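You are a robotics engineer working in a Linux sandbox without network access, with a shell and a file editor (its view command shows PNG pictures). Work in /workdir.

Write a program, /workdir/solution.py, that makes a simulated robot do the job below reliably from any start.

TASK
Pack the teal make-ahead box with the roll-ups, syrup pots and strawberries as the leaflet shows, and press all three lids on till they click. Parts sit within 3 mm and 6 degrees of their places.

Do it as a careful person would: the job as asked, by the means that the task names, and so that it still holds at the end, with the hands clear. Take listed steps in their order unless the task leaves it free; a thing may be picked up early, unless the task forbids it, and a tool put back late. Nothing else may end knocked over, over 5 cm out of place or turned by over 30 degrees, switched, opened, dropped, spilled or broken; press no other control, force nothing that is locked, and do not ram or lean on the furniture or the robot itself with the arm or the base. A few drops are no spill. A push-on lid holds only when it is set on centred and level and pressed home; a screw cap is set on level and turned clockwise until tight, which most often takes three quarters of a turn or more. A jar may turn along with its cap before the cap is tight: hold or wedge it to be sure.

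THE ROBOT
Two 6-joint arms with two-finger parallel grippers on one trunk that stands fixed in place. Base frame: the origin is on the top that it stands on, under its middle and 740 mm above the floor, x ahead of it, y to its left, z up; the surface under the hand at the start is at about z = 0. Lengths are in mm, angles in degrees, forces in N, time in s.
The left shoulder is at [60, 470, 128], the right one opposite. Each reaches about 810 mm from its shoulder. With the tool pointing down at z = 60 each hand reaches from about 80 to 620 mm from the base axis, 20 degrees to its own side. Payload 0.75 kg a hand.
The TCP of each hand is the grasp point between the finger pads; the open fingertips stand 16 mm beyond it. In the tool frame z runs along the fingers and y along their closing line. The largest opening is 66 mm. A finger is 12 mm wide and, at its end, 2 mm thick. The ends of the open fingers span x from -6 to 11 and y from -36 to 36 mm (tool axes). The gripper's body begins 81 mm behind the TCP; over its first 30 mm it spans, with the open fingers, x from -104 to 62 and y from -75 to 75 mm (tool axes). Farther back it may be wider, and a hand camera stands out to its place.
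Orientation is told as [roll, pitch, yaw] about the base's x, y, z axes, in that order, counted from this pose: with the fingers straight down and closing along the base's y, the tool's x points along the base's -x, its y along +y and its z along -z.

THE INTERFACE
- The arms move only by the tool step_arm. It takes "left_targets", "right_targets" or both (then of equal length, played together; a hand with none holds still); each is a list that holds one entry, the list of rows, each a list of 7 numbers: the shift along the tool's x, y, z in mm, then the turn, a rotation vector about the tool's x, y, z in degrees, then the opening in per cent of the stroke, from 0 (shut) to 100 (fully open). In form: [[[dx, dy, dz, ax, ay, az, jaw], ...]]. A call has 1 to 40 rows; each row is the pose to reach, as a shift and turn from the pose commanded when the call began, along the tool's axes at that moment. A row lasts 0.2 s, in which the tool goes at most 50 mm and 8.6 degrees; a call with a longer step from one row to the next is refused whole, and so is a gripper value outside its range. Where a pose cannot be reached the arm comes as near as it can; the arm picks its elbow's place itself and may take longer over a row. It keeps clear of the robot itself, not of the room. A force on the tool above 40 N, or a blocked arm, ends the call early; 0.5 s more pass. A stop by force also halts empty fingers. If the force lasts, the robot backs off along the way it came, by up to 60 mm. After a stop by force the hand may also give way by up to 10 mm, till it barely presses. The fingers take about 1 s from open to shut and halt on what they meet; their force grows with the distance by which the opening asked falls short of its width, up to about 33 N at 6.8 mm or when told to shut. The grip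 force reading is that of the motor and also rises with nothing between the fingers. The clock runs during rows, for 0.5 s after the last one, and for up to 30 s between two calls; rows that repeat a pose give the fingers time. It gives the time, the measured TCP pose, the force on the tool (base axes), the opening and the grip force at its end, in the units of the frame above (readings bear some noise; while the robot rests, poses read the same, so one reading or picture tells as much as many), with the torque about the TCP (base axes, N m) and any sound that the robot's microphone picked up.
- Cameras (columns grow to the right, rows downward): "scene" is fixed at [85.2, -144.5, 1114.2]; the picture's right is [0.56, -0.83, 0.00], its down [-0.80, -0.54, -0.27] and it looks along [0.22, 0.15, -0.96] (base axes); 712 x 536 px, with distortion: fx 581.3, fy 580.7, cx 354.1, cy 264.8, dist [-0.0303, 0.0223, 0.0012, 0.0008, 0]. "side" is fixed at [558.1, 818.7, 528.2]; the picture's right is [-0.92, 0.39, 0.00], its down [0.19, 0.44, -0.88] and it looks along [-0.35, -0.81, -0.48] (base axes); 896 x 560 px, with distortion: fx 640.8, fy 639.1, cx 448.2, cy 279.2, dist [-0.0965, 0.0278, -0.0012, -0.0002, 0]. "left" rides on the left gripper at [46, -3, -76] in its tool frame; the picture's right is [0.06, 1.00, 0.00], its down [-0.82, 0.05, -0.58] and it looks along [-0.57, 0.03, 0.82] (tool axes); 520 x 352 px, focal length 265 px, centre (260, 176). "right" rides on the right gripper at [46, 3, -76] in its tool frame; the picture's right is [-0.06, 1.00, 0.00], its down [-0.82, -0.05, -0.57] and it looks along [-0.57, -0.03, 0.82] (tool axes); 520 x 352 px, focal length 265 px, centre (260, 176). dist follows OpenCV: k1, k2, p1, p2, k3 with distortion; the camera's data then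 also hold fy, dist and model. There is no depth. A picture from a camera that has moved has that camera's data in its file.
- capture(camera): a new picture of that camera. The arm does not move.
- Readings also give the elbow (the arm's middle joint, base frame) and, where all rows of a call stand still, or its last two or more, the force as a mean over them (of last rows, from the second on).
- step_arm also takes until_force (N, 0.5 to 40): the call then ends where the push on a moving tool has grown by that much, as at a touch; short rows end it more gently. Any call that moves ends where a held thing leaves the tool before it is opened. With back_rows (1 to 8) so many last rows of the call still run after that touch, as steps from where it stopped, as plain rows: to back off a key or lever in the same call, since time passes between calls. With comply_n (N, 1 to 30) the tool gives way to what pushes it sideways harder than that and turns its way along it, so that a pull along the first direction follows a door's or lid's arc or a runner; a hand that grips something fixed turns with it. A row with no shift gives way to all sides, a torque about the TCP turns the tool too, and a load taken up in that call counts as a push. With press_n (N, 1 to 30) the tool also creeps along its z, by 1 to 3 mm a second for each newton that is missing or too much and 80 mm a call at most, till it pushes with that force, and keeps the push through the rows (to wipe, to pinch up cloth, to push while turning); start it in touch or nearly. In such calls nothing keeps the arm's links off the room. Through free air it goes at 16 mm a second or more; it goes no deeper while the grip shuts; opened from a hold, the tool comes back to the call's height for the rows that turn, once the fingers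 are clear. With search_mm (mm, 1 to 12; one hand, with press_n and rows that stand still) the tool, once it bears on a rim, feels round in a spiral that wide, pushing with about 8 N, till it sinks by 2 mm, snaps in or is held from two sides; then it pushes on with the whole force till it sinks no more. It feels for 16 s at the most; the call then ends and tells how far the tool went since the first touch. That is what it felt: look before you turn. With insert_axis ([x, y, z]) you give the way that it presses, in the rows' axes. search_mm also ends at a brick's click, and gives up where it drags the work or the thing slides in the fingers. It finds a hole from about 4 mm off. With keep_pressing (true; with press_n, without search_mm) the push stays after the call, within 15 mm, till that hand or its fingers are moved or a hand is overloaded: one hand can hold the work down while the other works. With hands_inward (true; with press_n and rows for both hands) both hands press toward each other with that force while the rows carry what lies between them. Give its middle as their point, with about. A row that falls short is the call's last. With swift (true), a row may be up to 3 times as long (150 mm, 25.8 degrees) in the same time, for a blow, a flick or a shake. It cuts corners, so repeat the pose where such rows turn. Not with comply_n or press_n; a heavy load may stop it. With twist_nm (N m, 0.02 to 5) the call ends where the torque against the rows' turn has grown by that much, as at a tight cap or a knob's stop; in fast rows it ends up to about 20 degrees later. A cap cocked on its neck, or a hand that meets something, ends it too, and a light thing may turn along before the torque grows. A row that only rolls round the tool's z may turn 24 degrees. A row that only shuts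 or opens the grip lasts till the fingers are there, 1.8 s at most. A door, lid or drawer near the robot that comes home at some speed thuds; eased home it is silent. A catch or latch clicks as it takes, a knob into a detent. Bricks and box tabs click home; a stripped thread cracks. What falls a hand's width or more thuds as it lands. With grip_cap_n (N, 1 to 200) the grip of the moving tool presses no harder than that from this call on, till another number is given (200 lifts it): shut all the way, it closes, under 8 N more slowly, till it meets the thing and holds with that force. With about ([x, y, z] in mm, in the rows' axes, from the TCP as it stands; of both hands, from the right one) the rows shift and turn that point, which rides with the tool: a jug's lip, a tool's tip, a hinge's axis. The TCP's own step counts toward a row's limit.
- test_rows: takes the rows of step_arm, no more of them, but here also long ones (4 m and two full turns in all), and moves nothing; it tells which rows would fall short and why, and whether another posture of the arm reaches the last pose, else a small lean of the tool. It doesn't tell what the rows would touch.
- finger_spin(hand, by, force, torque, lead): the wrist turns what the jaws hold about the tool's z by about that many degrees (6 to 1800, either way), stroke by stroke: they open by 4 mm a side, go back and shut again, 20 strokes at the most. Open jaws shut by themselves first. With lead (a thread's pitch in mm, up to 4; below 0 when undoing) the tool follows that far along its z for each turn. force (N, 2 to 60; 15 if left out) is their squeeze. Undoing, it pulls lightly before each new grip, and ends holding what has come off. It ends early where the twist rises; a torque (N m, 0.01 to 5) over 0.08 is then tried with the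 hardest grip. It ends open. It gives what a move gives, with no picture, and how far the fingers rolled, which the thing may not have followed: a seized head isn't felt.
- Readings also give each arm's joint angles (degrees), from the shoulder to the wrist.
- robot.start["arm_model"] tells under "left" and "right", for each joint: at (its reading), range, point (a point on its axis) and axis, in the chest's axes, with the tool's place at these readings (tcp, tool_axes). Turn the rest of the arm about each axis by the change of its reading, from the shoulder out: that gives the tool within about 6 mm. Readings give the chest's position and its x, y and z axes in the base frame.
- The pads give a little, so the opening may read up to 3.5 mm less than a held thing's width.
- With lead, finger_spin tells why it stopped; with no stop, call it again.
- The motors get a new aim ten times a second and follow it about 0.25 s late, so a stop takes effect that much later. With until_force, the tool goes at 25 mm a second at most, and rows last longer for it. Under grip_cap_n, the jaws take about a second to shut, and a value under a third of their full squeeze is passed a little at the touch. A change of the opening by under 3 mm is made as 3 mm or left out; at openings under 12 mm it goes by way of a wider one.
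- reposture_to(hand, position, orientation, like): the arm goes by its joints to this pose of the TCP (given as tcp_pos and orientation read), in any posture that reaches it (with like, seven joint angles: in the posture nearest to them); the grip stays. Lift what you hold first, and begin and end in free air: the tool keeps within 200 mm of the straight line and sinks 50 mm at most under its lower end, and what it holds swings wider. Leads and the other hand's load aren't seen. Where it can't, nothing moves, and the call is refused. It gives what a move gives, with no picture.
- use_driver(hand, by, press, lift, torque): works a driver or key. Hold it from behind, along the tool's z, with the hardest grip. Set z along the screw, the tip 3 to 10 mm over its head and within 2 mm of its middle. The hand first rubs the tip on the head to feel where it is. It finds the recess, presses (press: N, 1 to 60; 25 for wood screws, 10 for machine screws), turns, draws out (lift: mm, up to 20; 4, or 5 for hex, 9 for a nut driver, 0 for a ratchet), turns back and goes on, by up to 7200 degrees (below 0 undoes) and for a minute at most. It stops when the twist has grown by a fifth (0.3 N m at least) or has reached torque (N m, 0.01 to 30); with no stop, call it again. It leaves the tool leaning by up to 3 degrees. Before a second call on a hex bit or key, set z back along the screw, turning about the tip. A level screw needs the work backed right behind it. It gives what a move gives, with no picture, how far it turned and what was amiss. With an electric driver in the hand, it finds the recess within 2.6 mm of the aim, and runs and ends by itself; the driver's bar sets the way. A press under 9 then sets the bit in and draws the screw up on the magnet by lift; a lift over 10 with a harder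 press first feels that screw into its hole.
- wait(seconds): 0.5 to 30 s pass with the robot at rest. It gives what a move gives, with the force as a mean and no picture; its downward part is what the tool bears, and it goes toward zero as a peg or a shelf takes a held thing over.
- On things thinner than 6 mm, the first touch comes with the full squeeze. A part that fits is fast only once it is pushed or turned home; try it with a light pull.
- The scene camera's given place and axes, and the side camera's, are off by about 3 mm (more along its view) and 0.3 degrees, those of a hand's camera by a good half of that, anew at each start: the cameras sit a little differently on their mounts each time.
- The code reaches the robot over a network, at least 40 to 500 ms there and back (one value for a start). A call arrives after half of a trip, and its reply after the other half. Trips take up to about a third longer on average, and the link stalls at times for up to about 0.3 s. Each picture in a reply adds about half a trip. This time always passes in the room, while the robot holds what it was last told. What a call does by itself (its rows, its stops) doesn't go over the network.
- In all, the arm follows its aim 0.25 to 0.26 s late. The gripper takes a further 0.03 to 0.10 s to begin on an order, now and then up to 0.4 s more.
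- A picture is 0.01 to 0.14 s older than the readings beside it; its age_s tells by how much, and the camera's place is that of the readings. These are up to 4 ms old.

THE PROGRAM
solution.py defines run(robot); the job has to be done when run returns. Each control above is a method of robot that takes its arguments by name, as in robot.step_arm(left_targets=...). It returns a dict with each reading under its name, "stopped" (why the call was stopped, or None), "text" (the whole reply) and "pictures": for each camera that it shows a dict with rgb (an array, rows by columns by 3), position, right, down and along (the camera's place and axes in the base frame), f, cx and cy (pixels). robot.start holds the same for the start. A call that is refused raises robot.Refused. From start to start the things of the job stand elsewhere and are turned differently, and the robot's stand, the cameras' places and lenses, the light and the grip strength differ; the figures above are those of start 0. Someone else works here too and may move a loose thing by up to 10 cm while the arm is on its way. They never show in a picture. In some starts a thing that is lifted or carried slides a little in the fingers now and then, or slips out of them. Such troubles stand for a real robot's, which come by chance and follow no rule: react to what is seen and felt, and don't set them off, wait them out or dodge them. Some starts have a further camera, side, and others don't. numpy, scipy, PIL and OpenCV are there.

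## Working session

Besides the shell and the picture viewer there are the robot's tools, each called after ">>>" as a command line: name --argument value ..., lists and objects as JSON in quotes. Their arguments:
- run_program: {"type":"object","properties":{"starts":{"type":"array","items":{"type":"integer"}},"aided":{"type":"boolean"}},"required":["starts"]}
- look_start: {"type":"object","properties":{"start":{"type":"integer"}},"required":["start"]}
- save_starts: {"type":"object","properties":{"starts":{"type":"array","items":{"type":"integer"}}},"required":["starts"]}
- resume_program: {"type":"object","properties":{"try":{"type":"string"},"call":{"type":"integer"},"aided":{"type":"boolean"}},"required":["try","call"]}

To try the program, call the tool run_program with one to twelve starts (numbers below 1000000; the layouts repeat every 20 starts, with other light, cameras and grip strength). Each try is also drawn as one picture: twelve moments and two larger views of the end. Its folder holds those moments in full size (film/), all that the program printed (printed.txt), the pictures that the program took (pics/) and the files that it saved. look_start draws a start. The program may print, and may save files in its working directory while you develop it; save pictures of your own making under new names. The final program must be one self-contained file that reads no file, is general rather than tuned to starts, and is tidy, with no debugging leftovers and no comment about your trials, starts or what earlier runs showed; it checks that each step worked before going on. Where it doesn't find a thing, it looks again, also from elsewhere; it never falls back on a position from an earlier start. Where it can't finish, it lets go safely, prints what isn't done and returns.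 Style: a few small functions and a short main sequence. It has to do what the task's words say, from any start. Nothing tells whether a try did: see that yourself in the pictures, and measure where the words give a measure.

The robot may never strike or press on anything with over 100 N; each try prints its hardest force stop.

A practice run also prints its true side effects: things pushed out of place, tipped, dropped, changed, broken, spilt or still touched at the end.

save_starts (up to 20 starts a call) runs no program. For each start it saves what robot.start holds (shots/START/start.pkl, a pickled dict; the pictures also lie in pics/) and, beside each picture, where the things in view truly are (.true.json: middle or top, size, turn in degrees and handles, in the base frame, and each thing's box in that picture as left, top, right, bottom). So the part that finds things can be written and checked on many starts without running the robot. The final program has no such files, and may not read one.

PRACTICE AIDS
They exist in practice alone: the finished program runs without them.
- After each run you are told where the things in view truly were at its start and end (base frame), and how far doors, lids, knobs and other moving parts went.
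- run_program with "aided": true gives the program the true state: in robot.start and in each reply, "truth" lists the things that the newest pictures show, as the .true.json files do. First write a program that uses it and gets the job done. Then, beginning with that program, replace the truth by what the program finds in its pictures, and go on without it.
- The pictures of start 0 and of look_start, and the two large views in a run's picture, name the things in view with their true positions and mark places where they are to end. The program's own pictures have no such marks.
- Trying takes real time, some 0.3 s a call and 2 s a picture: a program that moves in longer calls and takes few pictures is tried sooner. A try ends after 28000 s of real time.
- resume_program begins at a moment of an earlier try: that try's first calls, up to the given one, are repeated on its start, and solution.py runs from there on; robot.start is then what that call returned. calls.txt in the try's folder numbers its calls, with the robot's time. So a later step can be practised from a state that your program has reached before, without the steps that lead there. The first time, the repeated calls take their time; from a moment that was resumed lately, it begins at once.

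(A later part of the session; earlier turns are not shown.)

```bash
cd /workdir && cat dev/src/b_vision.py; cat dev/final.py | cut -c1-200 | head -40; ls runs/060_start184
```

```text
# ---------------------------------------------------------------- pictures

GRAZE = 0.3
WOOD = np.array([190, 152, 110])
WOOD_RANGE = ((18, 46), (0.25, 0.58), (60, 252))
SHINE_RANGE = ((-99, 999), (-1, 0.28), (150, 999))
GLARE_RANGE = ((-99, 999), (-1, 2), (220, 999))


def in_range(image, bounds):
    """From 0 to 1: whether colours lie within soft bounds of hue, saturation and value."""
    hsv = cv2.cvtColor(image.astype(np.float32), cv2.COLOR_RGB2HSV)
    hsv[..., 0] = (hsv[..., 0] + 60) % 360 - 60
    low, high = np.array(bounds, float).T
    return np.clip(np.minimum(hsv - low, high - hsv) / (4, 0.12, 50) + 0.5, 0, 1).prod(-1)


def latitude(light):
    """The grey levels that a contrast makes at this brightness, of which the cameras leave few in highlights."""
    return np.minimum(light + 40, 2 * (280 - light))


class View:
    """A picture without distortion."""

    def __init__(self, picture):
        rgb = picture["rgb"]
        self.focal = picture["f"]
        self.centre = np.array([picture["cx"], picture["cy"]]) - 0.5
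        if picture.get("dist") is not None:
            u, v = self.centre
            given = np.array([[self.focal, 0, u], [0, picture["fy"], v], [0, 0, 1]])
            ideal = np.array([[self.focal, 0, u], [0, self.focal, v], [0, 0, 1]])
            rgb = cv2.undistort(rgb, given, np.array(picture["dist"], float), None, ideal)
        self.image = cv2.GaussianBlur(rgb.astype(np.float32), (0, 0), 0.6)
        self.size = np.array(rgb.shape[1::-1])
        turn = Rotation.from_matrix(np.c_[picture["right"], picture["down"], picture["along"]])
        self.told_pose = pose(picture["position"], turn.as_rotvec(degrees=True))

    def pixels(self, points):
        return points[..., :2] / points[..., 2:] * self.focal + self.centre

    def rays(self, pixels):
        return np.c_[(pixels - self.centre) / self.focal, np.ones(len(pixels))]

    def holds(self, pixels):
        return ((pixels > 3) & (pixels < self.size - 4)).all(-1)

    def colours(self, pixels):
        return cv2.remap(self.image, pixels.astype(np.float32), None, cv2.INTER_LINEAR,
                         borderMode=cv2.BORDER_REPLICATE)

    @cached_property
    def balance(self):
        """The gains that undo light and colour cast, with the table top as a white card."""
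        wood = in_range(self.image, WOOD_RANGE) > 0.5
        return WOOD / np.median(self.image[wood], axis=0) if wood.mean() > 0.03 else 1


class Outline:
    """The edges of a shape that a view shows, given the shape's pose T in the camera."""

    def __init__(self, view, shape, T, covers=()):
        points, turn = carried(T, shape.points), T[:3, :3]
        rays = points @ turn / norm(points, axis=1, keepdims=True)
        a, b = -(shape.face_a * rays).sum(1), -(shape.face_b * rays).sum(1)
        drawn = np.where(shape.sharp, (a > 0) | (b > 0), a * b < 0)
        # A broad face at a grazing angle mirrors what lies beyond it, so its far edge does not show.
        mirror = (np.maximum(a, b) < GRAZE) & np.where(a > b, shape.broad_a, shape.broad_b)
        i = np.flatnonzero(drawn & ~mirror & (points[:, 2] > 20))
        i = i[view.holds(view.pixels(points[i]))]
        for cover, place, grow in [*covers, (shape, T, -0.1)]:
            i = i[cover.depth(place, points[i] / points[i, 2:], grow) > points[i, 2] - 0.3]
        points, self.index = points[i], i
        self.pixels, self.play = view.pixels(points), 0.3 * view.focal / points[:, 2]
        step = view.pixels(points + 0.1 * shape.along[i] @ turn.T) - self.pixels + 1e-9
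        self.tangent = step / norm(step, axis=1, keepdims=True)
        self.normal = self.tangent @ [[0, 1], [-1, 0]]
        inside = [np.isfinite(shape.depth(T, view.rays(self.pixels + s * self.normal))) for s in (0.6, -0.6)]
        self.normal[inside[0]] *= -1
        self.outer = inside[0] != inside[1]
        self.weight = np.minimum(10 * norm(step, axis=1) * shape.length[i], 6) * np.where(self.outer, 1, 0.3)
        pull = np.c_[self.normal, -(self.normal * points[:, :2]).sum(1) / points[:, 2]]
        pull = pull * view.focal / points[:, 2:] @ turn
        self.slopes = np.c_[pull, np.radians(np.cross(shape.points[i], pull))]

    def evidence(self, view, tints, reach):
        """Where edges cross each sample's normal, and how much each looks like the shape's."""
        steps = np.arange(-2 * reach - 6, 2 * reach + 7) / 2
        line = self.pixels[:, None] + steps[:, None] * self.normal[:, None]
        strips = [view.colours(line + s * self.tangent[:, None]) for s in (-1, 0, 1)]
        colour = sum(strips) / 3
        scale = latitude(ndimage.uniform_filter1d(colour.mean(2), 9, axis=1))
        change = norm(np.roll(colour, -1, 1) - np.roll(colour, 1, 1), axis=2) / scale
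        sideways = norm(strips[2] - strips[0], axis=2) / scale / 2
        before, after = np.roll(change, 1, 1), np.roll(change, -1, 1)
        peak = (change > before) & (change >= after) & (abs(steps) <= reach)
        offset = steps + peak * 0.25 * (before - after) / np.minimum(before - 2 * change + after, -1e-6)
        hues = np.array([tint(colour) for tint in tints])
        drop = np.clip((np.roll(hues, 4, 2) - np.roll(hues, -4, 2)).max(0), -0.2, 0.8)
        likeness = np.where(self.outer[:, None], 0.2 + drop, 0.6)
        return offset, peak * likeness * change ** 2 / (change ** 2 + 4 * sideways ** 2 + 0.04 ** 2)


def best_guess(outline, strength, doubt, reach):
    """The step of pose, among those that the doubt allows, that lays most samples on edges."""
    random = np.random.default_rng(0)
    rows, middle = np.arange(len(strength))[:, None], strength.shape[1] // 2
    mean, spread, firmness = np.zeros(6), doubt, inv(doubt)
    for blur in np.geomspace(max(reach / 5, 1.5), 0.8, 6):
        field = np.minimum(ndimage.gaussian_filter1d(strength, 2 * blur, axis=1) * 5 * blur, 1)
        guesses = random.multivariate_normal(mean, spread, 600, check_valid="ignore")
        columns = np.clip(np.rint(2 * outline.slopes @ guesses.T).astype(int) + middle, 0, 2 * middle)
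        score = 0.1 * outline.weight @ field[rows, columns] - 0.5 * (guesses @ firmness * guesses).sum(1)
        best = guesses[np.argsort(score)[-30:]]
        mean, spread = best[-8:].mean(0), 1.5 * np.cov(best.T)
    return mean


Fit = namedtuple("Fit", "pose information pull share score length surprise")


def match(view, shape, tints, T, doubt, covers=()):
    """Lays a shape on its edges, starting from T with the covariance doubt.

    Gives the pose, the information and the pull that the edges have on it, and how much
    they confirm of the silhouette (share) and of the whole length of edges in view (score);
    None if little is in view.
    """
    expected, firmness = T, inv(doubt)
    for stage in range(4):
        outline = Outline(view, shape, T, covers)
        if outline.weight.sum() < 25:
            return None
        J = outline.slopes
        if stage == 0:
            reach = int(np.clip(3 * np.sqrt(np.percentile((J @ doubt * J).sum(1), 80)), 3, 60))
            T = nudged(T, best_guess(outline, outline.evidence(view, tints, reach)[1], doubt, reach))
            continue
        offset, strength = outline.evidence(view, tints, 7)
        step, so_far = np.zeros(6), twist(inv(expected) @ T)
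        for blur in np.geomspace(2.5 / stage, 0.6, 6):
            miss, width = offset - (J @ step)[:, None], np.hypot(blur, outline.play)
            vote = strength * np.exp(-0.5 * (miss / width[:, None]) ** 2)
            total = vote.sum(1)
            weight = outline.weight * total / (total + 0.15) / (15 * width ** 2)
            information = J.T @ (J * weight[:, None])
            pull = J.T @ (weight * (vote * miss).sum(1) / (total + 1e-9))
            step += np.linalg.solve(information + firmness, pull - firmness @ (so_far + step))
        T = nudged(T, step)
    confirmed = np.minimum(total / np.where(outline.outer, 0.6, 0.45), 1)
    share, score = (np.average(confirmed, weights=outline.weight * k + 1e-6) for k in (outline.outer, 1))
    shift = twist(inv(expected) @ T)
    return Fit(T, information, firmness @ shift, share, score, outline.weight.sum(), shift @ firmness @ shift)


def dullness(view, shape, T):
    """How much of the top edge of a plate at T fails to shine white."""
    half, _, top = shape.bounds[-1]
    pixels = view.pixels(carried(T, block(np.linspace(6 - half, half - 6, 25), (-1.5, 0, 1.5), [top])))
    shine = in_range(view.colours(pixels.reshape(25, 3, 2)) * view.balance, SHINE_RANGE).max(1)
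    return 1 - np.average(shine, weights=view.holds(pixels[1::3]) + 1e-6)


def speckle(view, T):
    """How much each pixel stands out as a seed does on red skin that is as far away as T."""
    red, green, blue = np.moveaxis(view.image, -1, 0)
    pale, mm = (green - 0.7 * blue) / (red + 20), view.focal / T[2, 3]
    spots = pale - cv2.GaussianBlur(pale, (0, 0), 1.2 * mm)
    return spots / (np.sqrt(cv2.GaussianBlur(spots ** 2, (0, 0), 2 * mm)) + 1e-3)


def seeds_on(view, shape, T):
    """Where the seeds in view lie on a shape at T, in the camera's frame."""
    spots = speckle(view, T)
    rays = view.rays(np.argwhere((spots == ndimage.maximum_filter(spots, 3)) & (spots > 0.8))[:, ::-1])
    rays = rays[np.isfinite(shape.depth(T, rays, -2))]
    return rays * shape.depth(T, rays)[:, None]


def seed_score(view, seeds, T):
    """How well known seeds can be laid on those in view, with a berry's axis near the pose T."""
    spots, random, steps = speckle(view, T), np.random.default_rng(0), np.zeros((2000, 6))
    leeway = np.array([0.7, 0.7, 0.5, 3, 3, 3.5])
    for spread in (1, 0.5, 0.25, 0.12):
        steps += spread * leeway * random.normal(size=steps.shape)
        ways = seeds @ (T[:3, :3] @ Rotation.from_rotvec(steps[:, 3:], degrees=True).as_matrix()).transpose(0, 2, 1)
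        points = ways + carried(T, steps[:, None, :3])
        facing = np.clip(-(ways * points).sum(2) / norm(ways, axis=2) / norm(points, axis=2) - 0.35, 0, 0.3)
        hits = cv2.remap(spots, view.pixels(points).astype(np.float32), None, cv2.INTER_LINEAR)
        scores = (hits * facing).sum(1) / (facing.sum(1) + 1) - 0.03 * norm(steps / leeway, axis=1) ** 2
        steps = np.repeat(steps[np.argsort(-scores)[:100]], 20, axis=0)
    return scores.max()


CELL = 2.5
TABLE = np.stack(np.meshgrid(np.arange(-40, 600, CELL), np.arange(-620, 660, CELL), indexing="ij"), -1)
OPEN_TABLE = (TABLE[..., 0] < 540) & (norm(TABLE, axis=2) > 130)


def footprint(solids, yaw):
    """A pattern that is positive under the solids and negative round them."""
    corners = [carried(level(yaw=yaw), solid)[:, 1::-1] / CELL for solid in solids]
    half = int(abs(np.vstack(corners)).max()) + 7

    def filled(groups):
        mask = np.zeros((2 * half + 1, 2 * half + 1), np.uint8)
        for points in groups:
            cv2.fillConvexPoly(mask, cv2.convexHull(np.rint((points + half) * 8).astype(np.int32)), 1, shift=3)
        return mask

    inside, distance = filled(corners), ndimage.distance_transform_edt(1 - filled([np.vstack(corners)]))
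    round_it = (distance > 1) & (distance < 5)
    return (inside / inside.sum() - round_it / round_it.sum()).astype(np.float32)


def roundness(plan, radius):
    """Up to 1: how much of a circle round each cell the edges of a picture follow."""
    slopes = cv2.Sobel(plan, -1, 1, 0) + 1j * cv2.Sobel(plan, -1, 0, 1)
    edges = (slopes ** 2).sum(-1)
    edges /= abs(edges) + (0.5 * plan.mean(-1) + 20) ** 2
    steps = np.arange(-12, 13) * CELL
    ways = steps + 1j * steps[:, None]
    ring = np.exp(-((abs(ways) - radius) / CELL) ** 2 - 2j * np.angle(ways))
    return fftconvolve(edges, ring / abs(ring).sum(), "same").real


def likely_places(view, camera, kind):
    """Where a kind of thing stands out in its colour or by its round rim: (x, y, yaw), the likeliest first."""
    solids = kind.solids[:kind.coloured]
    corners = np.vstack(solids)
    likeness = np.max([in_range(view.image * view.balance, colour) for colour in kind.colours], axis=0)
    likeness = np.maximum(likeness, 0.3 * in_range(view.image, GLARE_RANGE))    # sunlight washes colours out
    layers, plans = np.dstack([kind.tints[0](view.image), likeness]).astype(np.float32), []
    for z in [kind.top] if kind.rim else np.linspace(corners[:, 2].min(), corners[:, 2].max(), 5)[2:]:
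        seen = carried(inv(camera), np.dstack([TABLE, np.full(TABLE.shape[:2], z + 3 - kind.bottom)]))
        pixels = view.pixels(np.maximum(seen, (-np.inf, -np.inf, 1))).astype(np.float32)
        plans.append(cv2.remap(layers, pixels, None, cv2.INTER_LINEAR, borderMode=cv2.BORDER_REPLICATE))
    plan = np.mean(plans, axis=0)
    yaws = [0] if len(kind.turns) > 2 else np.arange(0, 180, np.degrees(5 / abs(corners[:, :2]).max()))
    patterns = [footprint(solids, yaw) for yaw in yaws]
    coloured = plan[..., 1] * (view.holds(pixels) & OPEN_TABLE)
    scores = np.array([cv2.filter2D(coloured, -1, pattern.clip(0)) for pattern in patterns])
    if kind.rim:
        scores = (roundness(view.colours(pixels), kind.rim) - 0.4) * np.clip(2.5 * scores, 0, 1)
    else:
        scores *= [cv2.filter2D(plan.sum(-1), -1, pattern) for pattern in patterns]
    best, room = scores.max(0), max(13, int(np.ptp(corners[:, :2], axis=0).min() / CELL))
    peaks = np.argwhere((best == ndimage.maximum_filter(best, room)) & (best > 0.04))
    peaks = sorted(map(tuple, peaks), key=lambda cell: -best[cell])
    return [(*TABLE[i, j], yaws[scores[:, i, j].argmax()]) for i, j in peaks]
"""final.py RUNPREFIX...: true and believed misses of the loose parts in the box's frame, just before the box lid is fetched"""
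import sys; a=sys.argv[1:]; sys.argv=['x']; exec(open('/workdir/dev/lv.py').read().split("if __name__")[0])
import re
G={'rack':('roll-up rack',[(-54.3,0)]),'roll-up':('french toast roll-up',[(-54.3,y) for y in (64.15,-64.15,26.1,-26.1)]),'syrup pot':('syrup pot',[(82.8,47),(82.8,-47)]),'strawberry':('garnish strawbe
   'long divider':('long divider',[(8,0)]),'short divider':('short divider',[(60.7,0)])}
R={}
for pat in a:
  for f in sorted(glob.glob(f'/workdir/runs/{pat}*/log.pkl')):
    run=f.split('/')[-2]; tr=open(f.replace('log.pkl','trace.txt')).read()
    if '-- fill box lid' not in tr: continue
    n=int(re.findall(r'LOOK (\d+)',tr[:tr.index('-- fill box lid')])[-1]); L=looks(run); line=''
    for k,(name,gs) in G.items():
        for g in gs:
            P=[]
            for m in range(n-4 if k=='strawberry' else n-25,n+12):
                T=L[m]['truth'] if m in L else None
                b=[t for t in T or [] if t['name']=='make-ahead box']
                if b:
                    B=inv(level(*b[0]['centre'],b[0]['yaw'])); P+=[p[:2]-g for t in T if t['name']==name for p in [carried(B,t['centre'])] if norm(p[:2]-g)<8]
            th=L[n]['things']; B=inv([t for t in th if t[0]=='box'][0][1]); q=[p[:2]-g for t in th if t[0]==k for p in [(B@t[1])[:3,3]] if norm(p[:2]-g)<8]
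            if P and q:
                R.setdefault((k,g),[]).append([*np.mean(P,0),*q[0]])
                if k in('rack','roll-up','strawberry'): line+=' %s(%.1f %.1f|%.1f %.1f)'%(k[0:2],*np.mean(P,0),*q[0])
    print(run[:3]+run[9:],line)
for k,v in R.items():
    v=np.array(v); e=norm(v[:,:2],axis=1); print(k,len(v),'true',v[:,:2].mean(0),v[:,:2].std(0),'believed',v[:,2:].mean(0),v[:,2:].std(0),'diff sd',(v[:,:2]-v[:,2:]).std(0),'max %.1f'%e.max())
calls.txt
film
film.png
pics
printed.txt
seeds.pkl
solution.py
trace.txt
```

```bash
cd /workdir && cat dev/src/*.py > solution.py && python3 -m py_compile solution.py && wc -l solution.py && ls runs/060_start184/pics | head -5; ls runs/060_start184/film; tail -3 runs/060_start184/calls.txt; cat dev/score.py | cut -c1-220 | head -30
```

```text
1857 solution.py
000_left.json
000_left.png
000_right.json
000_right.png
000_scene.json
00_0s.png
01_63s.png
02_107s.png
03_170s.png
04_238s.png
05_372s.png
06_514s.png
07_752s.png
08_879s.png
09_1085s.png
10_1269s.png
11_1551s.png
940 1542.1 s capture
941 1546.6 s step_arm
942 1551.0 s step_arm
"""score.py RUNPREFIX: end errors of the parts in the box's frame, from the last truth of an aided run"""
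import sys; a=sys.argv[1:]; sys.argv=['x']; exec(open('/workdir/dev/lv.py').read().split("if __name__")[0])
G={'long divider':[(8,0,90)],'short divider':[(60.7,0,0)],'roll-up rack':[(-54.3,0,0)],'french toast roll-up':[(-54.3,y,0) for y in (64.15,-64.15,26.1,-26.1)],'syrup pot':[(82.8,47,None),(82.8,-47,None)],
   'syrup pot lid':[(82.8,47,None),(82.8,-47,None)],'garnish strawberry':[(36.1,47,90),(36.1,-47,90)],'make-ahead box lid':[(0,0,0)]}
for pat in a:
  for f in sorted(glob.glob(f'/workdir/runs/{pat}*/log.pkl')):
    run=f.split('/')[-2]; L=[l for l in looks(run).values() if l['truth'] and any(t['name']=='make-ahead box' for t in l['truth'])]
    if not L: continue
    l=max(L[-6:],key=lambda l:len(l['truth'])); b=[t for t in l['truth'] if t['name']=='make-ahead box'][0]; B=inv(level(*b['centre'],b['yaw'])); s=''
    for n,gs in G.items():
        s+=' '+n.split()[-1][:5]+':'
        for t in l['truth']:
            if t['name']==n:
                p=carried(B,t['centre']); g=min(gs,key=lambda g:norm(p[:2]-g[:2])); e=norm(p[:2]-g[:2]); y=0 if g[2] is None else wrap(t['yaw']-b['yaw']-g[2],180)
                s+=' %.1f'%e+('/%.0f°'%y if abs(y)>3.5 else '')+('!' if e>2.7 or abs(y)>5.5 else '')
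    print(run,s)
```

>>> run_program --starts '[200,201,202,203,204,205,206,207,208,209,210,211]'

```text
start 200: the program ran to its end; ended at 997 s after 615 calls; force stops 0; side effects: none; picture: runs/061_start200/film.png
truly, at the start (base frame, mm): make-ahead box middle [344.0, -11.0, 28.0], turned -83.0 degrees; long divider middle [283.0, -260.0, 27.0], turned -90.0 degrees; short divider middle [243.0, -225.0, 27.0], turned -90.0 degrees; roll-up rack middle [395.0, 359.0, 24.0], turned 87.0 degrees; french toast roll-up middle [484.0, 225.0, 22.0], turned -90.0 degrees; french toast roll-up middle [428.0, 225.0, 22.0], turned -90.0 degrees; french toast roll-up middle [372.0, 225.0, 22.0], turned -90.0 degrees; french toast roll-up middle [316.0, 225.0, 22.0], turned -90.0 degrees; syrup pot middle [260.0, 410.0, 21.0], turned -90.0 degrees; garnish strawberry middle [253.0, 260.0, 21.0], turned -90.0 degrees; syrup pot middle [260.0, 335.0, 21.0], turned -90.0 degrees; garnish strawberry middle [253.0, 185.0, 21.0], turned -90.0 degrees; syrup pot lid middle [264.0, -447.0, 9.0], turned -79.0 degrees; make-ahead box lid middle [415.0, -315.0, 18.0], turned -90.0 degrees; roll-up tray middle [365.0, 295.0, 9.0], turned -90.0 degrees; make-ahead box leaflet middle [630.0, -10.0, 133.0], turned -90.0 degrees
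truly, at the end (base frame, mm): make-ahead box middle [187.0, 6.0, 28.0], turned -90.0 degrees; long divider middle [187.0, -2.0, 27.0], turned 0.0 degrees; short divider middle [187.0, -55.0, 27.0], turned -90.0 degrees; roll-up rack middle [187.0, 60.0, 24.0], turned 90.0 degrees; french toast roll-up middle [214.0, 62.0, 21.0], turned 90.0 degrees; french toast roll-up middle [161.0, 61.0, 21.0], turned -90.0 degrees; french toast roll-up middle [251.0, 60.0, 21.0], turned -90.0 degrees; french toast roll-up middle [122.0, 60.0, 21.0], turned -90.0 degrees; syrup pot middle [141.0, -76.0, 21.0], turned -120.0 degrees; garnish strawberry middle [142.0, -31.0, 20.0], turned 3.0 degrees; syrup pot middle [235.0, -76.0, 21.0], turned -62.0 degrees; garnish strawberry middle [234.0, -28.0, 20.0], turned 0.0 degrees; syrup pot lid middle [235.0, -76.0, 36.0], turned 101.0 degrees; syrup pot lid middle [141.0, -76.0, 35.0], turned -49.0 degrees; make-ahead box lid middle [188.0, 6.0, 63.0], turned -90.0 degrees; box lid tray middle [365.0, -315.0, 8.0], turned -90.0 degrees
Setback: stopped in row 5 (left hand): the held thing left the tool; the commanded pose is now the measured one
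The box is packed and its three lids have clicked.

start 201: the program ran to its end; ended at 940 s after 589 calls; force stops 0; side effects: none; picture: runs/061_start201/film.png
truly, at the start (base frame, mm): make-ahead box middle [362.0, -19.0, 28.0], turned -93.0 degrees; long divider middle [130.0, -268.0, 23.0], turned -130.0 degrees; short divider middle [243.0, -225.0, 27.0], turned -90.0 degrees; roll-up rack middle [410.0, 380.0, 24.0], turned -90.0 degrees; french toast roll-up middle [484.0, 225.0, 22.0], turned -90.0 degrees; french toast roll-up middle [428.0, 225.0, 22.0], turned -90.0 degrees; french toast roll-up middle [372.0, 225.0, 22.0], turned -90.0 degrees; french toast roll-up middle [316.0, 225.0, 22.0], turned -90.0 degrees; syrup pot middle [240.0, 425.0, 21.0], turned 82.0 degrees; garnish strawberry middle [253.0, 260.0, 21.0], turned -90.0 degrees; syrup pot middle [260.0, 335.0, 21.0], turned -90.0 degrees; garnish strawberry middle [253.0, 185.0, 21.0], turned -90.0 degrees; syrup pot lid middle [245.0, -345.0, 9.0], turned -90.0 degrees; syrup pot lid middle [261.0, -447.0, 9.0], turned 12.0 degrees; make-ahead box lid middle [415.0, -315.0, 18.0], turned -90.0 degrees; roll-up tray middle [365.0, 295.0, 9.0], turned -90.0 degrees
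truly, at the end (base frame, mm): make-ahead box middle [196.0, 2.0, 28.0], turned -90.0 degrees; long divider middle [195.0, -6.0, 27.0], turned 180.0 degrees; short divider middle [195.0, -57.0, 27.0], turned -90.0 degrees; roll-up rack middle [196.0, 57.0, 24.0], turned -90.0 degrees; french toast roll-up middle [221.0, 57.0, 21.0], turned -90.0 degrees; french toast roll-up middle [171.0, 56.0, 21.0], turned -90.0 degrees; french toast roll-up middle [261.0, 56.0, 21.0], turned -90.0 degrees; french toast roll-up middle [131.0, 57.0, 21.0], turned -90.0 degrees; syrup pot middle [148.0, -79.0, 21.0], turned 22.0 degrees; garnish strawberry middle [150.0, -35.0, 20.0], turned 2.0 degrees; syrup pot middle [243.0, -81.0, 21.0], turned -45.0 degrees; garnish strawberry middle [242.0, -33.0, 20.0], turned 0.0 degrees; syrup pot lid middle [242.0, -81.0, 36.0], turned -45.0 degrees; syrup pot lid middle [148.0, -79.0, 35.0], turned 40.0 degrees; make-ahead box lid middle [196.0, 2.0, 62.0], turned -90.0 degrees; box lid tray middle [365.0, -315.0, 8.0], turned -90.0 degrees
The box is packed and its three lids have clicked.

start 202: the program ran to its end; ended at 920 s after 586 calls; force stops 0; side effects: none; picture: runs/061_start202/film.png
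truly, at the start (base frame, mm): make-ahead box middle [314.0, 85.0, 28.0], turned -93.0 degrees; long divider middle [283.0, -160.0, 27.0], turned -90.0 degrees; short divider middle [243.0, -125.0, 27.0], turned -90.0 degrees; roll-up rack middle [400.0, 489.0, 24.0], turned -90.0 degrees; french toast roll-up middle [474.0, 334.0, 22.0], turned -90.0 degrees; french toast roll-up middle [418.0, 334.0, 22.0], turned -90.0 degrees; french toast roll-up middle [362.0, 334.0, 22.0], turned -90.0 degrees; french toast roll-up middle [306.0, 334.0, 22.0], turned -90.0 degrees; syrup pot middle [250.0, 519.0, 21.0], turned -90.0 degrees; garnish strawberry middle [244.0, 369.0, 21.0], turned -90.0 degrees; syrup pot middle [266.0, 442.0, 21.0], turned -26.0 degrees; garnish strawberry middle [244.0, 294.0, 21.0], turned -90.0 degrees; syrup pot lid middle [104.0, -283.0, 5.0], turned -76.0 degrees; syrup pot lid middle [255.0, -325.0, 9.0], turned -90.0 degrees; make-ahead box lid middle [411.0, -180.0, 18.0], turned 89.0 degrees; box lid tray middle [365.0, -215.0, 8.0], turned -90.0 degrees
truly, at the end (base frame, mm): make-ahead box middle [190.0, 74.0, 28.0], turned -90.0 degrees; long divider middle [190.0, 66.0, 27.0], turned 180.0 degrees; short divider middle [190.0, 14.0, 27.0], turned -90.0 degrees; roll-up rack middle [190.0, 129.0, 24.0], turned -90.0 degrees; french toast roll-up middle [216.0, 129.0, 21.0], turned -90.0 degrees; french toast roll-up middle [165.0, 128.0, 21.0], turned -90.0 degrees; french toast roll-up middle [255.0, 130.0, 21.0], turned -90.0 degrees; french toast roll-up middle [126.0, 129.0, 21.0], turned -89.0 degrees; syrup pot middle [143.0, -8.0, 21.0], turned 165.0 degrees; garnish strawberry middle [144.0, 38.0, 20.0], turned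 0.0 degrees; syrup pot middle [237.0, -9.0, 21.0], turned -66.0 degrees; garnish strawberry middle [236.0, 37.0, 20.0], turned 0.0 degrees; syrup pot lid middle [237.0, -9.0, 36.0], turned -47.0 degrees; syrup pot lid middle [143.0, -8.0, 35.0], turned -43.0 degrees; make-ahead box lid middle [190.0, 74.0, 63.0], turned 90.0 degrees; roll-up tray middle [356.0, 404.0, 9.0], turned -90.0 degrees
Setback: stopped in row 6 (left hand): the held thing left the tool; the commanded pose is now the measured one
The box is packed and its three lids have clicked.

start 203: the program ran to its end; ended at 1034 s after 625 calls; force stops 0; side effects: none; picture: runs/061_start203/film.png
truly, at the start (base frame, mm): make-ahead box middle [363.0, -5.0, 28.0], turned -92.0 degrees; long divider middle [283.0, -260.0, 27.0], turned -90.0 degrees; short divider middle [243.0, -225.0, 27.0], turned -90.0 degrees; roll-up rack middle [410.0, 380.0, 24.0], turned -90.0 degrees; french toast roll-up middle [484.0, 225.0, 22.0], turned -90.0 degrees; french toast roll-up middle [428.0, 225.0, 22.0], turned -90.0 degrees; french toast roll-up middle [372.0, 225.0, 22.0], turned -90.0 degrees; french toast roll-up middle [316.0, 225.0, 22.0], turned -90.0 degrees; syrup pot middle [239.0, 432.0, 21.0], turned -100.0 degrees; garnish strawberry middle [253.0, 260.0, 21.0], turned -90.0 degrees; syrup pot middle [260.0, 335.0, 21.0], turned -90.0 degrees; garnish strawberry middle [253.0, 185.0, 21.0], turned -90.0 degrees; syrup pot lid middle [139.0, -303.0, 5.0], turned 36.0 degrees; syrup pot lid middle [255.0, -425.0, 9.0], turned -90.0 degrees; make-ahead box lid middle [415.0, -315.0, 18.0], turned -90.0 degrees; roll-up tray middle [365.0, 295.0, 9.0], turned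 -90.0 degrees
truly, at the end (base frame, mm): make-ahead box middle [195.0, 4.0, 28.0], turned -90.0 degrees; long divider middle [196.0, -5.0, 27.0], turned 0.0 degrees; short divider middle [195.0, -57.0, 27.0], turned -90.0 degrees; roll-up rack middle [195.0, 59.0, 24.0], turned -90.0 degrees; french toast roll-up middle [222.0, 58.0, 21.0], turned 90.0 degrees; french toast roll-up middle [168.0, 59.0, 21.0], turned -90.0 degrees; french toast roll-up middle [260.0, 57.0, 21.0], turned -90.0 degrees; french toast roll-up middle [130.0, 59.0, 21.0], turned -90.0 degrees; syrup pot middle [148.0, -78.0, 21.0], turned 179.0 degrees; garnish strawberry middle [148.0, -31.0, 20.0], turned -1.0 degrees; syrup pot middle [241.0, -78.0, 21.0], turned -60.0 degrees; garnish strawberry middle [242.0, -31.0, 20.0], turned 0.0 degrees; syrup pot lid middle [242.0, -79.0, 36.0], turned 96.0 degrees; syrup pot lid middle [148.0, -78.0, 35.0], turned -36.0 degrees; make-ahead box lid middle [195.0, 4.0, 62.0], turned -90.0 degrees; box lid tray middle [365.0, -315.0, 8.0], turned -90.0 degrees
Setback: stopped in row 6 (left hand): the held thing left the tool; the commanded pose is now the measured one
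Setback: the pot lid is not where it was
The box is packed and its three lids have clicked.

start 204: the program ran to its end; ended at 1125 s after 654 calls; force stops 0; side effects: none; picture: runs/061_start204/film.png
truly, at the start (base frame, mm): make-ahead box middle [337.0, -18.0, 28.0], turned -92.0 degrees; long divider middle [283.0, -260.0, 27.0], turned -90.0 degrees; short divider middle [243.0, -225.0, 27.0], turned -90.0 degrees; roll-up rack middle [399.0, 349.0, 25.0], turned -87.0 degrees; french toast roll-up middle [484.0, 225.0, 22.0], turned -90.0 degrees; french toast roll-up middle [428.0, 225.0, 22.0], turned -90.0 degrees; french toast roll-up middle [372.0, 225.0, 22.0], turned -90.0 degrees; french toast roll-up middle [316.0, 225.0, 22.0], turned -90.0 degrees; syrup pot middle [269.0, 432.0, 21.0], turned 171.0 degrees; garnish strawberry middle [253.0, 260.0, 21.0], turned -90.0 degrees; syrup pot middle [260.0, 335.0, 21.0], turned -90.0 degrees; garnish strawberry middle [253.0, 185.0, 21.0], turned -90.0 degrees; syrup pot lid middle [110.0, -269.0, 5.0], turned -92.0 degrees; syrup pot lid middle [255.0, -425.0, 9.0], turned -90.0 degrees; make-ahead box lid middle [415.0, -315.0, 18.0], turned -90.0 degrees; roll-up tray middle [365.0, 295.0, 9.0], turned -90.0 degrees
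truly, at the end (base frame, mm): make-ahead box middle [191.0, 5.0, 28.0], turned -91.0 degrees; long divider middle [191.0, -2.0, 27.0], turned -1.0 degrees; short divider middle [190.0, -56.0, 27.0], turned -91.0 degrees; roll-up rack middle [191.0, 60.0, 24.0], turned -90.0 degrees; french toast roll-up middle [216.0, 59.0, 21.0], turned -90.0 degrees; french toast roll-up middle [166.0, 60.0, 21.0], turned -90.0 degrees; french toast roll-up middle [255.0, 60.0, 21.0], turned -91.0 degrees; french toast roll-up middle [126.0, 60.0, 21.0], turned -90.0 degrees; syrup pot middle [143.0, -76.0, 21.0], turned 108.0 degrees; garnish strawberry middle [144.0, -31.0, 20.0], turned 2.0 degrees; syrup pot middle [238.0, -77.0, 21.0], turned -44.0 degrees; garnish strawberry middle [236.0, -30.0, 20.0], turned -1.0 degrees; syrup pot lid middle [238.0, -77.0, 35.0], turned -46.0 degrees; syrup pot lid middle [143.0, -76.0, 35.0], turned -30.0 degrees; make-ahead box lid middle [191.0, 6.0, 63.0], turned -91.0 degrees; box lid tray middle [365.0, -315.0, 8.0], turned -90.0 degrees
The box is packed and its three lids have clicked.

start 205: the program ran to its end; ended at 1044 s after 664 calls; force stops 0; side effects: none; picture: runs/061_start205/film.png
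truly, at the start (base frame, mm): make-ahead box middle [294.0, -12.0, 28.0], turned -5.0 degrees; long divider middle [283.0, -260.0, 27.0], turned -90.0 degrees; short divider middle [243.0, -225.0, 27.0], turned -90.0 degrees; roll-up rack middle [410.0, 380.0, 24.0], turned -90.0 degrees; french toast roll-up middle [485.0, 254.0, 22.0], turned 108.0 degrees; french toast roll-up middle [430.0, 225.0, 22.0], turned -90.0 degrees; french toast roll-up middle [374.0, 225.0, 22.0], turned -90.0 degrees; french toast roll-up middle [318.0, 225.0, 22.0], turned -90.0 degrees; syrup pot middle [260.0, 410.0, 21.0], turned -90.0 degrees; garnish strawberry middle [253.0, 260.0, 21.0], turned -90.0 degrees; syrup pot middle [260.0, 335.0, 21.0], turned -90.0 degrees; garnish strawberry middle [253.0, 185.0, 21.0], turned -90.0 degrees; syrup pot lid middle [112.0, -308.0, 5.0], turned -100.0 degrees; syrup pot lid middle [255.0, -425.0, 9.0], turned -90.0 degrees; make-ahead box lid middle [415.0, -315.0, 18.0], turned -90.0 degrees; roll-up tray middle [365.0, 295.0, 9.0], turned -90.0 degrees
truly, at the end (base frame, mm): make-ahead box middle [194.0, 7.0, 28.0], turned -90.0 degrees; long divider middle [194.0, -1.0, 27.0], turned 0.0 degrees; short divider middle [194.0, -54.0, 27.0], turned -91.0 degrees; roll-up rack middle [194.0, 61.0, 24.0], turned -91.0 degrees; french toast roll-up middle [221.0, 60.0, 21.0], turned 90.0 degrees; french toast roll-up middle [169.0, 60.0, 21.0], turned -91.0 degrees; french toast roll-up middle [259.0, 60.0, 21.0], turned -91.0 degrees; french toast roll-up middle [131.0, 63.0, 21.0], turned -90.0 degrees; syrup pot middle [146.0, -75.0, 21.0], turned -120.0 degrees; garnish strawberry middle [148.0, -30.0, 20.0], turned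 2.0 degrees; syrup pot middle [240.0, -76.0, 21.0], turned -44.0 degrees; garnish strawberry middle [241.0, -32.0, 20.0], turned 0.0 degrees; syrup pot lid middle [240.0, -76.0, 36.0], turned -40.0 degrees; syrup pot lid middle [146.0, -75.0, 35.0], turned -33.0 degrees; make-ahead box lid middle [194.0, 7.0, 62.0], turned -90.0 degrees; box lid tray middle [365.0, -315.0, 8.0], turned -90.0 degrees
Setback: the box is not where it was
Setback: stopped in row 5 (left hand): the held thing left the tool; the commanded pose is now the measured one
The box is packed and its three lids have clicked.

start 206: the program ran to its end; ended at 1113 s after 634 calls; force stops 0; side effects: none; picture: runs/061_start206/film.png
truly, at the start (base frame, mm): make-ahead box middle [367.0, -14.0, 28.0], turned -90.0 degrees; long divider middle [112.0, -264.0, 23.0], turned -69.0 degrees; short divider middle [243.0, -225.0, 27.0], turned -90.0 degrees; roll-up rack middle [392.0, 386.0, 24.0], turned -86.0 degrees; french toast roll-up middle [475.0, 236.0, 22.0], turned -86.0 degrees; french toast roll-up middle [419.0, 232.0, 22.0], turned -87.0 degrees; french toast roll-up middle [363.0, 229.0, 22.0], turned -86.0 degrees; french toast roll-up middle [307.0, 225.0, 22.0], turned -87.0 degrees; syrup pot middle [240.0, 406.0, 21.0], turned -86.0 degrees; garnish strawberry middle [242.0, 256.0, 21.0], turned -86.0 degrees; syrup pot middle [264.0, 330.0, 21.0], turned -148.0 degrees; garnish strawberry middle [247.0, 181.0, 21.0], turned -86.0 degrees; syrup pot lid middle [245.0, -345.0, 9.0], turned -90.0 degrees; syrup pot lid middle [272.0, -441.0, 9.0], turned -143.0 degrees; make-ahead box lid middle [415.0, -315.0, 18.0], turned -90.0 degrees; roll-up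 tray middle [352.0, 298.0, 9.0], turned -86.0 degrees
truly, at the end (base frame, mm): make-ahead box middle [198.0, 0.0, 28.0], turned -90.0 degrees; long divider middle [198.0, -8.0, 27.0], turned 180.0 degrees; short divider middle [198.0, -60.0, 27.0], turned -90.0 degrees; roll-up rack middle [199.0, 54.0, 24.0], turned -90.0 degrees; french toast roll-up middle [225.0, 54.0, 21.0], turned -91.0 degrees; french toast roll-up middle [172.0, 54.0, 21.0], turned -90.0 degrees; french toast roll-up middle [262.0, 55.0, 21.0], turned -90.0 degrees; french toast roll-up middle [134.0, 54.0, 21.0], turned -90.0 degrees; syrup pot middle [151.0, -83.0, 21.0], turned -87.0 degrees; garnish strawberry middle [151.0, -37.0, 20.0], turned 1.0 degrees; syrup pot middle [245.0, -84.0, 21.0], turned -104.0 degrees; garnish strawberry middle [244.0, -37.0, 20.0], turned 4.0 degrees; syrup pot lid middle [246.0, -85.0, 36.0], turned -31.0 degrees; syrup pot lid middle [151.0, -83.0, 36.0], turned -82.0 degrees; make-ahead box lid middle [198.0, 0.0, 63.0], turned -90.0 degrees; box lid tray middle [365.0, -315.0, 8.0], turned -90.0 degrees
The box is packed and its three lids have clicked.

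start 207: the program ran to its end; ended at 1077 s after 603 calls; force stops 0; side effects: none; picture: runs/061_start207/film.png
truly, at the start (base frame, mm): make-ahead box middle [305.0, 90.0, 28.0], turned -14.0 degrees; long divider middle [283.0, -160.0, 27.0], turned -90.0 degrees; short divider middle [243.0, -125.0, 27.0], turned -90.0 degrees; roll-up rack middle [400.0, 482.0, 24.0], turned -89.0 degrees; french toast roll-up middle [476.0, 328.0, 22.0], turned -89.0 degrees; french toast roll-up middle [420.0, 327.0, 22.0], turned -89.0 degrees; french toast roll-up middle [365.0, 326.0, 22.0], turned -89.0 degrees; french toast roll-up middle [309.0, 325.0, 22.0], turned -89.0 degrees; syrup pot middle [258.0, 528.0, 21.0], turned 100.0 degrees; garnish strawberry middle [245.0, 359.0, 21.0], turned -89.0 degrees; syrup pot middle [265.0, 439.0, 21.0], turned 130.0 degrees; garnish strawberry middle [246.0, 284.0, 21.0], turned -89.0 degrees; syrup pot lid middle [113.0, -170.0, 5.0], turned -68.0 degrees; syrup pot lid middle [276.0, -324.0, 9.0], turned 73.0 degrees; make-ahead box lid middle [415.0, -215.0, 18.0], turned -90.0 degrees; roll-up tray middle [357.0, 396.0, 9.0], turned -89.0 degrees
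truly, at the end (base frame, mm): make-ahead box middle [199.0, 71.0, 28.0], turned -90.0 degrees; long divider middle [199.0, 63.0, 27.0], turned 180.0 degrees; short divider middle [199.0, 11.0, 27.0], turned -90.0 degrees; roll-up rack middle [199.0, 126.0, 24.0], turned -90.0 degrees; french toast roll-up middle [224.0, 126.0, 21.0], turned -90.0 degrees; french toast roll-up middle [172.0, 126.0, 21.0], turned -90.0 degrees; french toast roll-up middle [262.0, 126.0, 21.0], turned -90.0 degrees; french toast roll-up middle [134.0, 127.0, 21.0], turned -90.0 degrees; syrup pot middle [152.0, -11.0, 21.0], turned -5.0 degrees; garnish strawberry middle [151.0, 36.0, 20.0], turned -1.0 degrees; syrup pot middle [246.0, -11.0, 21.0], turned 87.0 degrees; garnish strawberry middle [245.0, 37.0, 20.0], turned -2.0 degrees; syrup pot lid middle [246.0, -11.0, 36.0], turned -82.0 degrees; syrup pot lid middle [152.0, -11.0, 36.0], turned 118.0 degrees; make-ahead box lid middle [199.0, 71.0, 62.0], turned -90.0 degrees; roll-up tray middle [357.0, 396.0, 9.0], turned -89.0 degrees
Setback: the syrup pot does not go in
The box is packed and its three lids have clicked.

start 208: the program ran to its end; ended at 1089 s after 676 calls; force stops 0; side effects: none; picture: runs/061_start208/film.png
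truly, at the start (base frame, mm): make-ahead box middle [363.0, -12.0, 28.0], turned -23.0 degrees; long divider middle [283.0, -260.0, 27.0], turned -90.0 degrees; short divider middle [243.0, -225.0, 27.0], turned -90.0 degrees; roll-up rack middle [410.0, 380.0, 24.0], turned -90.0 degrees; french toast roll-up middle [484.0, 225.0, 22.0], turned -90.0 degrees; french toast roll-up middle [428.0, 225.0, 22.0], turned -90.0 degrees; french toast roll-up middle [372.0, 225.0, 22.0], turned -90.0 degrees; french toast roll-up middle [316.0, 225.0, 22.0], turned -90.0 degrees; syrup pot middle [260.0, 410.0, 21.0], turned -90.0 degrees; garnish strawberry middle [253.0, 260.0, 21.0], turned -90.0 degrees; syrup pot middle [260.0, 335.0, 21.0], turned -90.0 degrees; garnish strawberry middle [253.0, 185.0, 21.0], turned -90.0 degrees; syrup pot lid middle [54.0, -272.0, 5.0], turned 47.0 degrees; syrup pot lid middle [255.0, -425.0, 9.0], turned -90.0 degrees; make-ahead box lid middle [415.0, -315.0, 18.0], turned -90.0 degrees; roll-up tray middle [365.0, 295.0, 9.0], turned -90.0 degrees
truly, at the end (base frame, mm): make-ahead box middle [195.0, 8.0, 28.0], turned -89.0 degrees; long divider middle [195.0, -1.0, 27.0], turned -179.0 degrees; short divider middle [196.0, -53.0, 27.0], turned -89.0 degrees; roll-up rack middle [194.0, 62.0, 24.0], turned -89.0 degrees; french toast roll-up middle [220.0, 61.0, 21.0], turned 91.0 degrees; french toast roll-up middle [169.0, 60.0, 21.0], turned -89.0 degrees; french toast roll-up middle [259.0, 62.0, 21.0], turned -89.0 degrees; french toast roll-up middle [129.0, 61.0, 21.0], turned -89.0 degrees; syrup pot middle [150.0, -75.0, 21.0], turned -150.0 degrees; garnish strawberry middle [149.0, -29.0, 20.0], turned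 1.0 degrees; syrup pot middle [243.0, -74.0, 21.0], turned -60.0 degrees; garnish strawberry middle [243.0, -28.0, 20.0], turned 2.0 degrees; syrup pot lid middle [243.0, -74.0, 36.0], turned 138.0 degrees; syrup pot lid middle [150.0, -75.0, 35.0], turned -44.0 degrees; make-ahead box lid middle [195.0, 8.0, 62.0], turned -89.0 degrees; box lid tray middle [365.0, -315.0, 8.0], turned -90.0 degrees
Setback: stopped in row 7 (left hand): the held thing left the tool; the commanded pose is now the measured one
Setback: the pot lid is not where it was
The box is packed and its three lids have clicked.

start 209: the program ran to its end; ended at 1232 s after 708 calls; force stops 0; side effects: none; picture: runs/061_start209/film.png
truly, at the start (base frame, mm): make-ahead box middle [328.0, 100.0, 28.0], turned -89.0 degrees; long divider middle [283.0, -160.0, 27.0], turned -90.0 degrees; short divider middle [243.0, -125.0, 27.0], turned -90.0 degrees; roll-up rack middle [418.0, 449.0, 25.0], turned -97.0 degrees; french toast roll-up middle [484.0, 325.0, 22.0], turned -90.0 degrees; french toast roll-up middle [428.0, 325.0, 22.0], turned -90.0 degrees; french toast roll-up middle [372.0, 325.0, 22.0], turned -90.0 degrees; french toast roll-up middle [316.0, 325.0, 22.0], turned -90.0 degrees; syrup pot middle [260.0, 510.0, 21.0], turned -90.0 degrees; garnish strawberry middle [253.0, 360.0, 21.0], turned -90.0 degrees; syrup pot middle [260.0, 435.0, 21.0], turned -90.0 degrees; garnish strawberry middle [253.0, 285.0, 21.0], turned -90.0 degrees; syrup pot lid middle [140.0, -298.0, 5.0], turned -79.0 degrees; syrup pot lid middle [255.0, -325.0, 9.0], turned -90.0 degrees; make-ahead box lid middle [415.0, -215.0, 18.0], turned -90.0 degrees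; roll-up tray middle [365.0, 395.0, 9.0], turned -90.0 degrees
truly, at the end (base frame, mm): make-ahead box middle [197.0, 73.0, 28.0], turned -91.0 degrees; long divider middle [196.0, 64.0, 27.0], turned 179.0 degrees; short divider middle [196.0, 13.0, 27.0], turned -91.0 degrees; roll-up rack middle [197.0, 127.0, 24.0], turned -90.0 degrees; french toast roll-up middle [222.0, 127.0, 21.0], turned -90.0 degrees; french toast roll-up middle [171.0, 127.0, 21.0], turned -90.0 degrees; french toast roll-up middle [262.0, 127.0, 21.0], turned -90.0 degrees; french toast roll-up middle [133.0, 128.0, 21.0], turned -90.0 degrees; syrup pot middle [148.0, -10.0, 21.0], turned -171.0 degrees; garnish strawberry middle [150.0, 36.0, 20.0], turned 0.0 degrees; syrup pot middle [243.0, -10.0, 21.0], turned -135.0 degrees; garnish strawberry middle [243.0, 35.0, 20.0], turned -1.0 degrees; syrup pot lid middle [243.0, -10.0, 36.0], turned -65.0 degrees; syrup pot lid middle [149.0, -10.0, 36.0], turned -44.0 degrees; make-ahead box lid middle [197.0, 73.0, 62.0], turned -91.0 degrees; roll-up tray middle [365.0, 395.0, 9.0], turned -90.0 degrees
Setback: the syrup pot is not where it was
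The box is packed and its three lids have clicked.

start 210: the program ran to its end; ended at 936 s after 587 calls; force stops 0; side effects: none; picture: runs/061_start210/film.png
truly, at the start (base frame, mm): make-ahead box middle [344.0, 46.0, 28.0], turned -88.0 degrees; long divider middle [283.0, -210.0, 27.0], turned -90.0 degrees; short divider middle [243.0, -175.0, 27.0], turned -90.0 degrees; roll-up rack middle [410.0, 430.0, 24.0], turned -90.0 degrees; french toast roll-up middle [484.0, 275.0, 22.0], turned -90.0 degrees; french toast roll-up middle [428.0, 275.0, 22.0], turned -90.0 degrees; french toast roll-up middle [372.0, 275.0, 22.0], turned -90.0 degrees; french toast roll-up middle [316.0, 275.0, 22.0], turned -90.0 degrees; syrup pot middle [260.0, 460.0, 21.0], turned -90.0 degrees; garnish strawberry middle [253.0, 310.0, 21.0], turned -90.0 degrees; syrup pot middle [260.0, 385.0, 21.0], turned -90.0 degrees; garnish strawberry middle [253.0, 235.0, 21.0], turned -90.0 degrees; syrup pot lid middle [68.0, -238.0, 5.0], turned 120.0 degrees; syrup pot lid middle [249.0, -389.0, 9.0], turned 156.0 degrees; make-ahead box lid middle [415.0, -265.0, 18.0], turned -90.0 degrees; roll-up tray middle [365.0, 345.0, 9.0], turned -90.0 degrees
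truly, at the end (base frame, mm): make-ahead box middle [203.0, 27.0, 28.0], turned -90.0 degrees; long divider middle [203.0, 19.0, 27.0], turned 0.0 degrees; short divider middle [203.0, -33.0, 27.0], turned -90.0 degrees; roll-up rack middle [203.0, 82.0, 24.0], turned -90.0 degrees; french toast roll-up middle [228.0, 82.0, 21.0], turned -90.0 degrees; french toast roll-up middle [178.0, 81.0, 21.0], turned -90.0 degrees; french toast roll-up middle [266.0, 82.0, 21.0], turned -90.0 degrees; french toast roll-up middle [138.0, 83.0, 21.0], turned -90.0 degrees; syrup pot middle [156.0, -56.0, 21.0], turned 179.0 degrees; garnish strawberry middle [157.0, -9.0, 20.0], turned -1.0 degrees; syrup pot middle [251.0, -55.0, 21.0], turned -61.0 degrees; garnish strawberry middle [249.0, -8.0, 20.0], turned -2.0 degrees; syrup pot lid middle [251.0, -55.0, 35.0], turned -180.0 degrees; syrup pot lid middle [157.0, -56.0, 36.0], turned -144.0 degrees; make-ahead box lid middle [203.0, 27.0, 62.0], turned -90.0 degrees; roll-up tray middle [365.0, 345.0, 9.0], turned -90.0 degrees
The box is packed and its three lids have clicked.

start 211: the program ran to its end; ended at 968 s after 609 calls; force stops 0; side effects: none; picture: runs/061_start211/film.png
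truly, at the start (base frame, mm): make-ahead box middle [372.0, -2.0, 28.0], turned -97.0 degrees; long divider middle [283.0, -260.0, 27.0], turned -90.0 degrees; short divider middle [243.0, -225.0, 27.0], turned -90.0 degrees; roll-up rack middle [405.0, 398.0, 24.0], turned -89.0 degrees; french toast roll-up middle [481.0, 245.0, 22.0], turned -89.0 degrees; french toast roll-up middle [426.0, 244.0, 22.0], turned -89.0 degrees; french toast roll-up middle [370.0, 243.0, 22.0], turned -89.0 degrees; french toast roll-up middle [314.0, 242.0, 22.0], turned -89.0 degrees; syrup pot middle [255.0, 426.0, 21.0], turned -89.0 degrees; garnish strawberry middle [250.0, 275.0, 21.0], turned -89.0 degrees; syrup pot middle [276.0, 364.0, 21.0], turned -61.0 degrees; garnish strawberry middle [252.0, 200.0, 21.0], turned -89.0 degrees; syrup pot lid middle [59.0, -339.0, 5.0], turned 138.0 degrees; syrup pot lid middle [266.0, -430.0, 9.0], turned -121.0 degrees; make-ahead box lid middle [415.0, -315.0, 18.0], turned -90.0 degrees; roll-up tray middle [362.0, 312.0, 9.0], turned -89.0 degrees
truly, at the end (base frame, mm): make-ahead box middle [196.0, 10.0, 28.0], turned -90.0 degrees; long divider middle [196.0, 2.0, 27.0], turned 0.0 degrees; short divider middle [196.0, -50.0, 27.0], turned -90.0 degrees; roll-up rack middle [195.0, 64.0, 24.0], turned -89.0 degrees; french toast roll-up middle [220.0, 65.0, 21.0], turned -89.0 degrees; french toast roll-up middle [168.0, 64.0, 21.0], turned -89.0 degrees; french toast roll-up middle [260.0, 64.0, 21.0], turned -89.0 degrees; french toast roll-up middle [130.0, 64.0, 21.0], turned -89.0 degrees; syrup pot middle [149.0, -72.0, 21.0], turned -148.0 degrees; garnish strawberry middle [149.0, -26.0, 20.0], turned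 -1.0 degrees; syrup pot middle [243.0, -72.0, 21.0], turned -125.0 degrees; garnish strawberry middle [241.0, -26.0, 20.0], turned 2.0 degrees; syrup pot lid middle [243.0, -72.0, 35.0], turned 154.0 degrees; syrup pot lid middle [149.0, -72.0, 35.0], turned -61.0 degrees; make-ahead box lid middle [196.0, 10.0, 63.0], turned -90.0 degrees; box lid tray middle [365.0, -315.0, 8.0], turned -90.0 degrees
Setback: the syrup pot is not where it was
The box is packed and its three lids have clicked.
```

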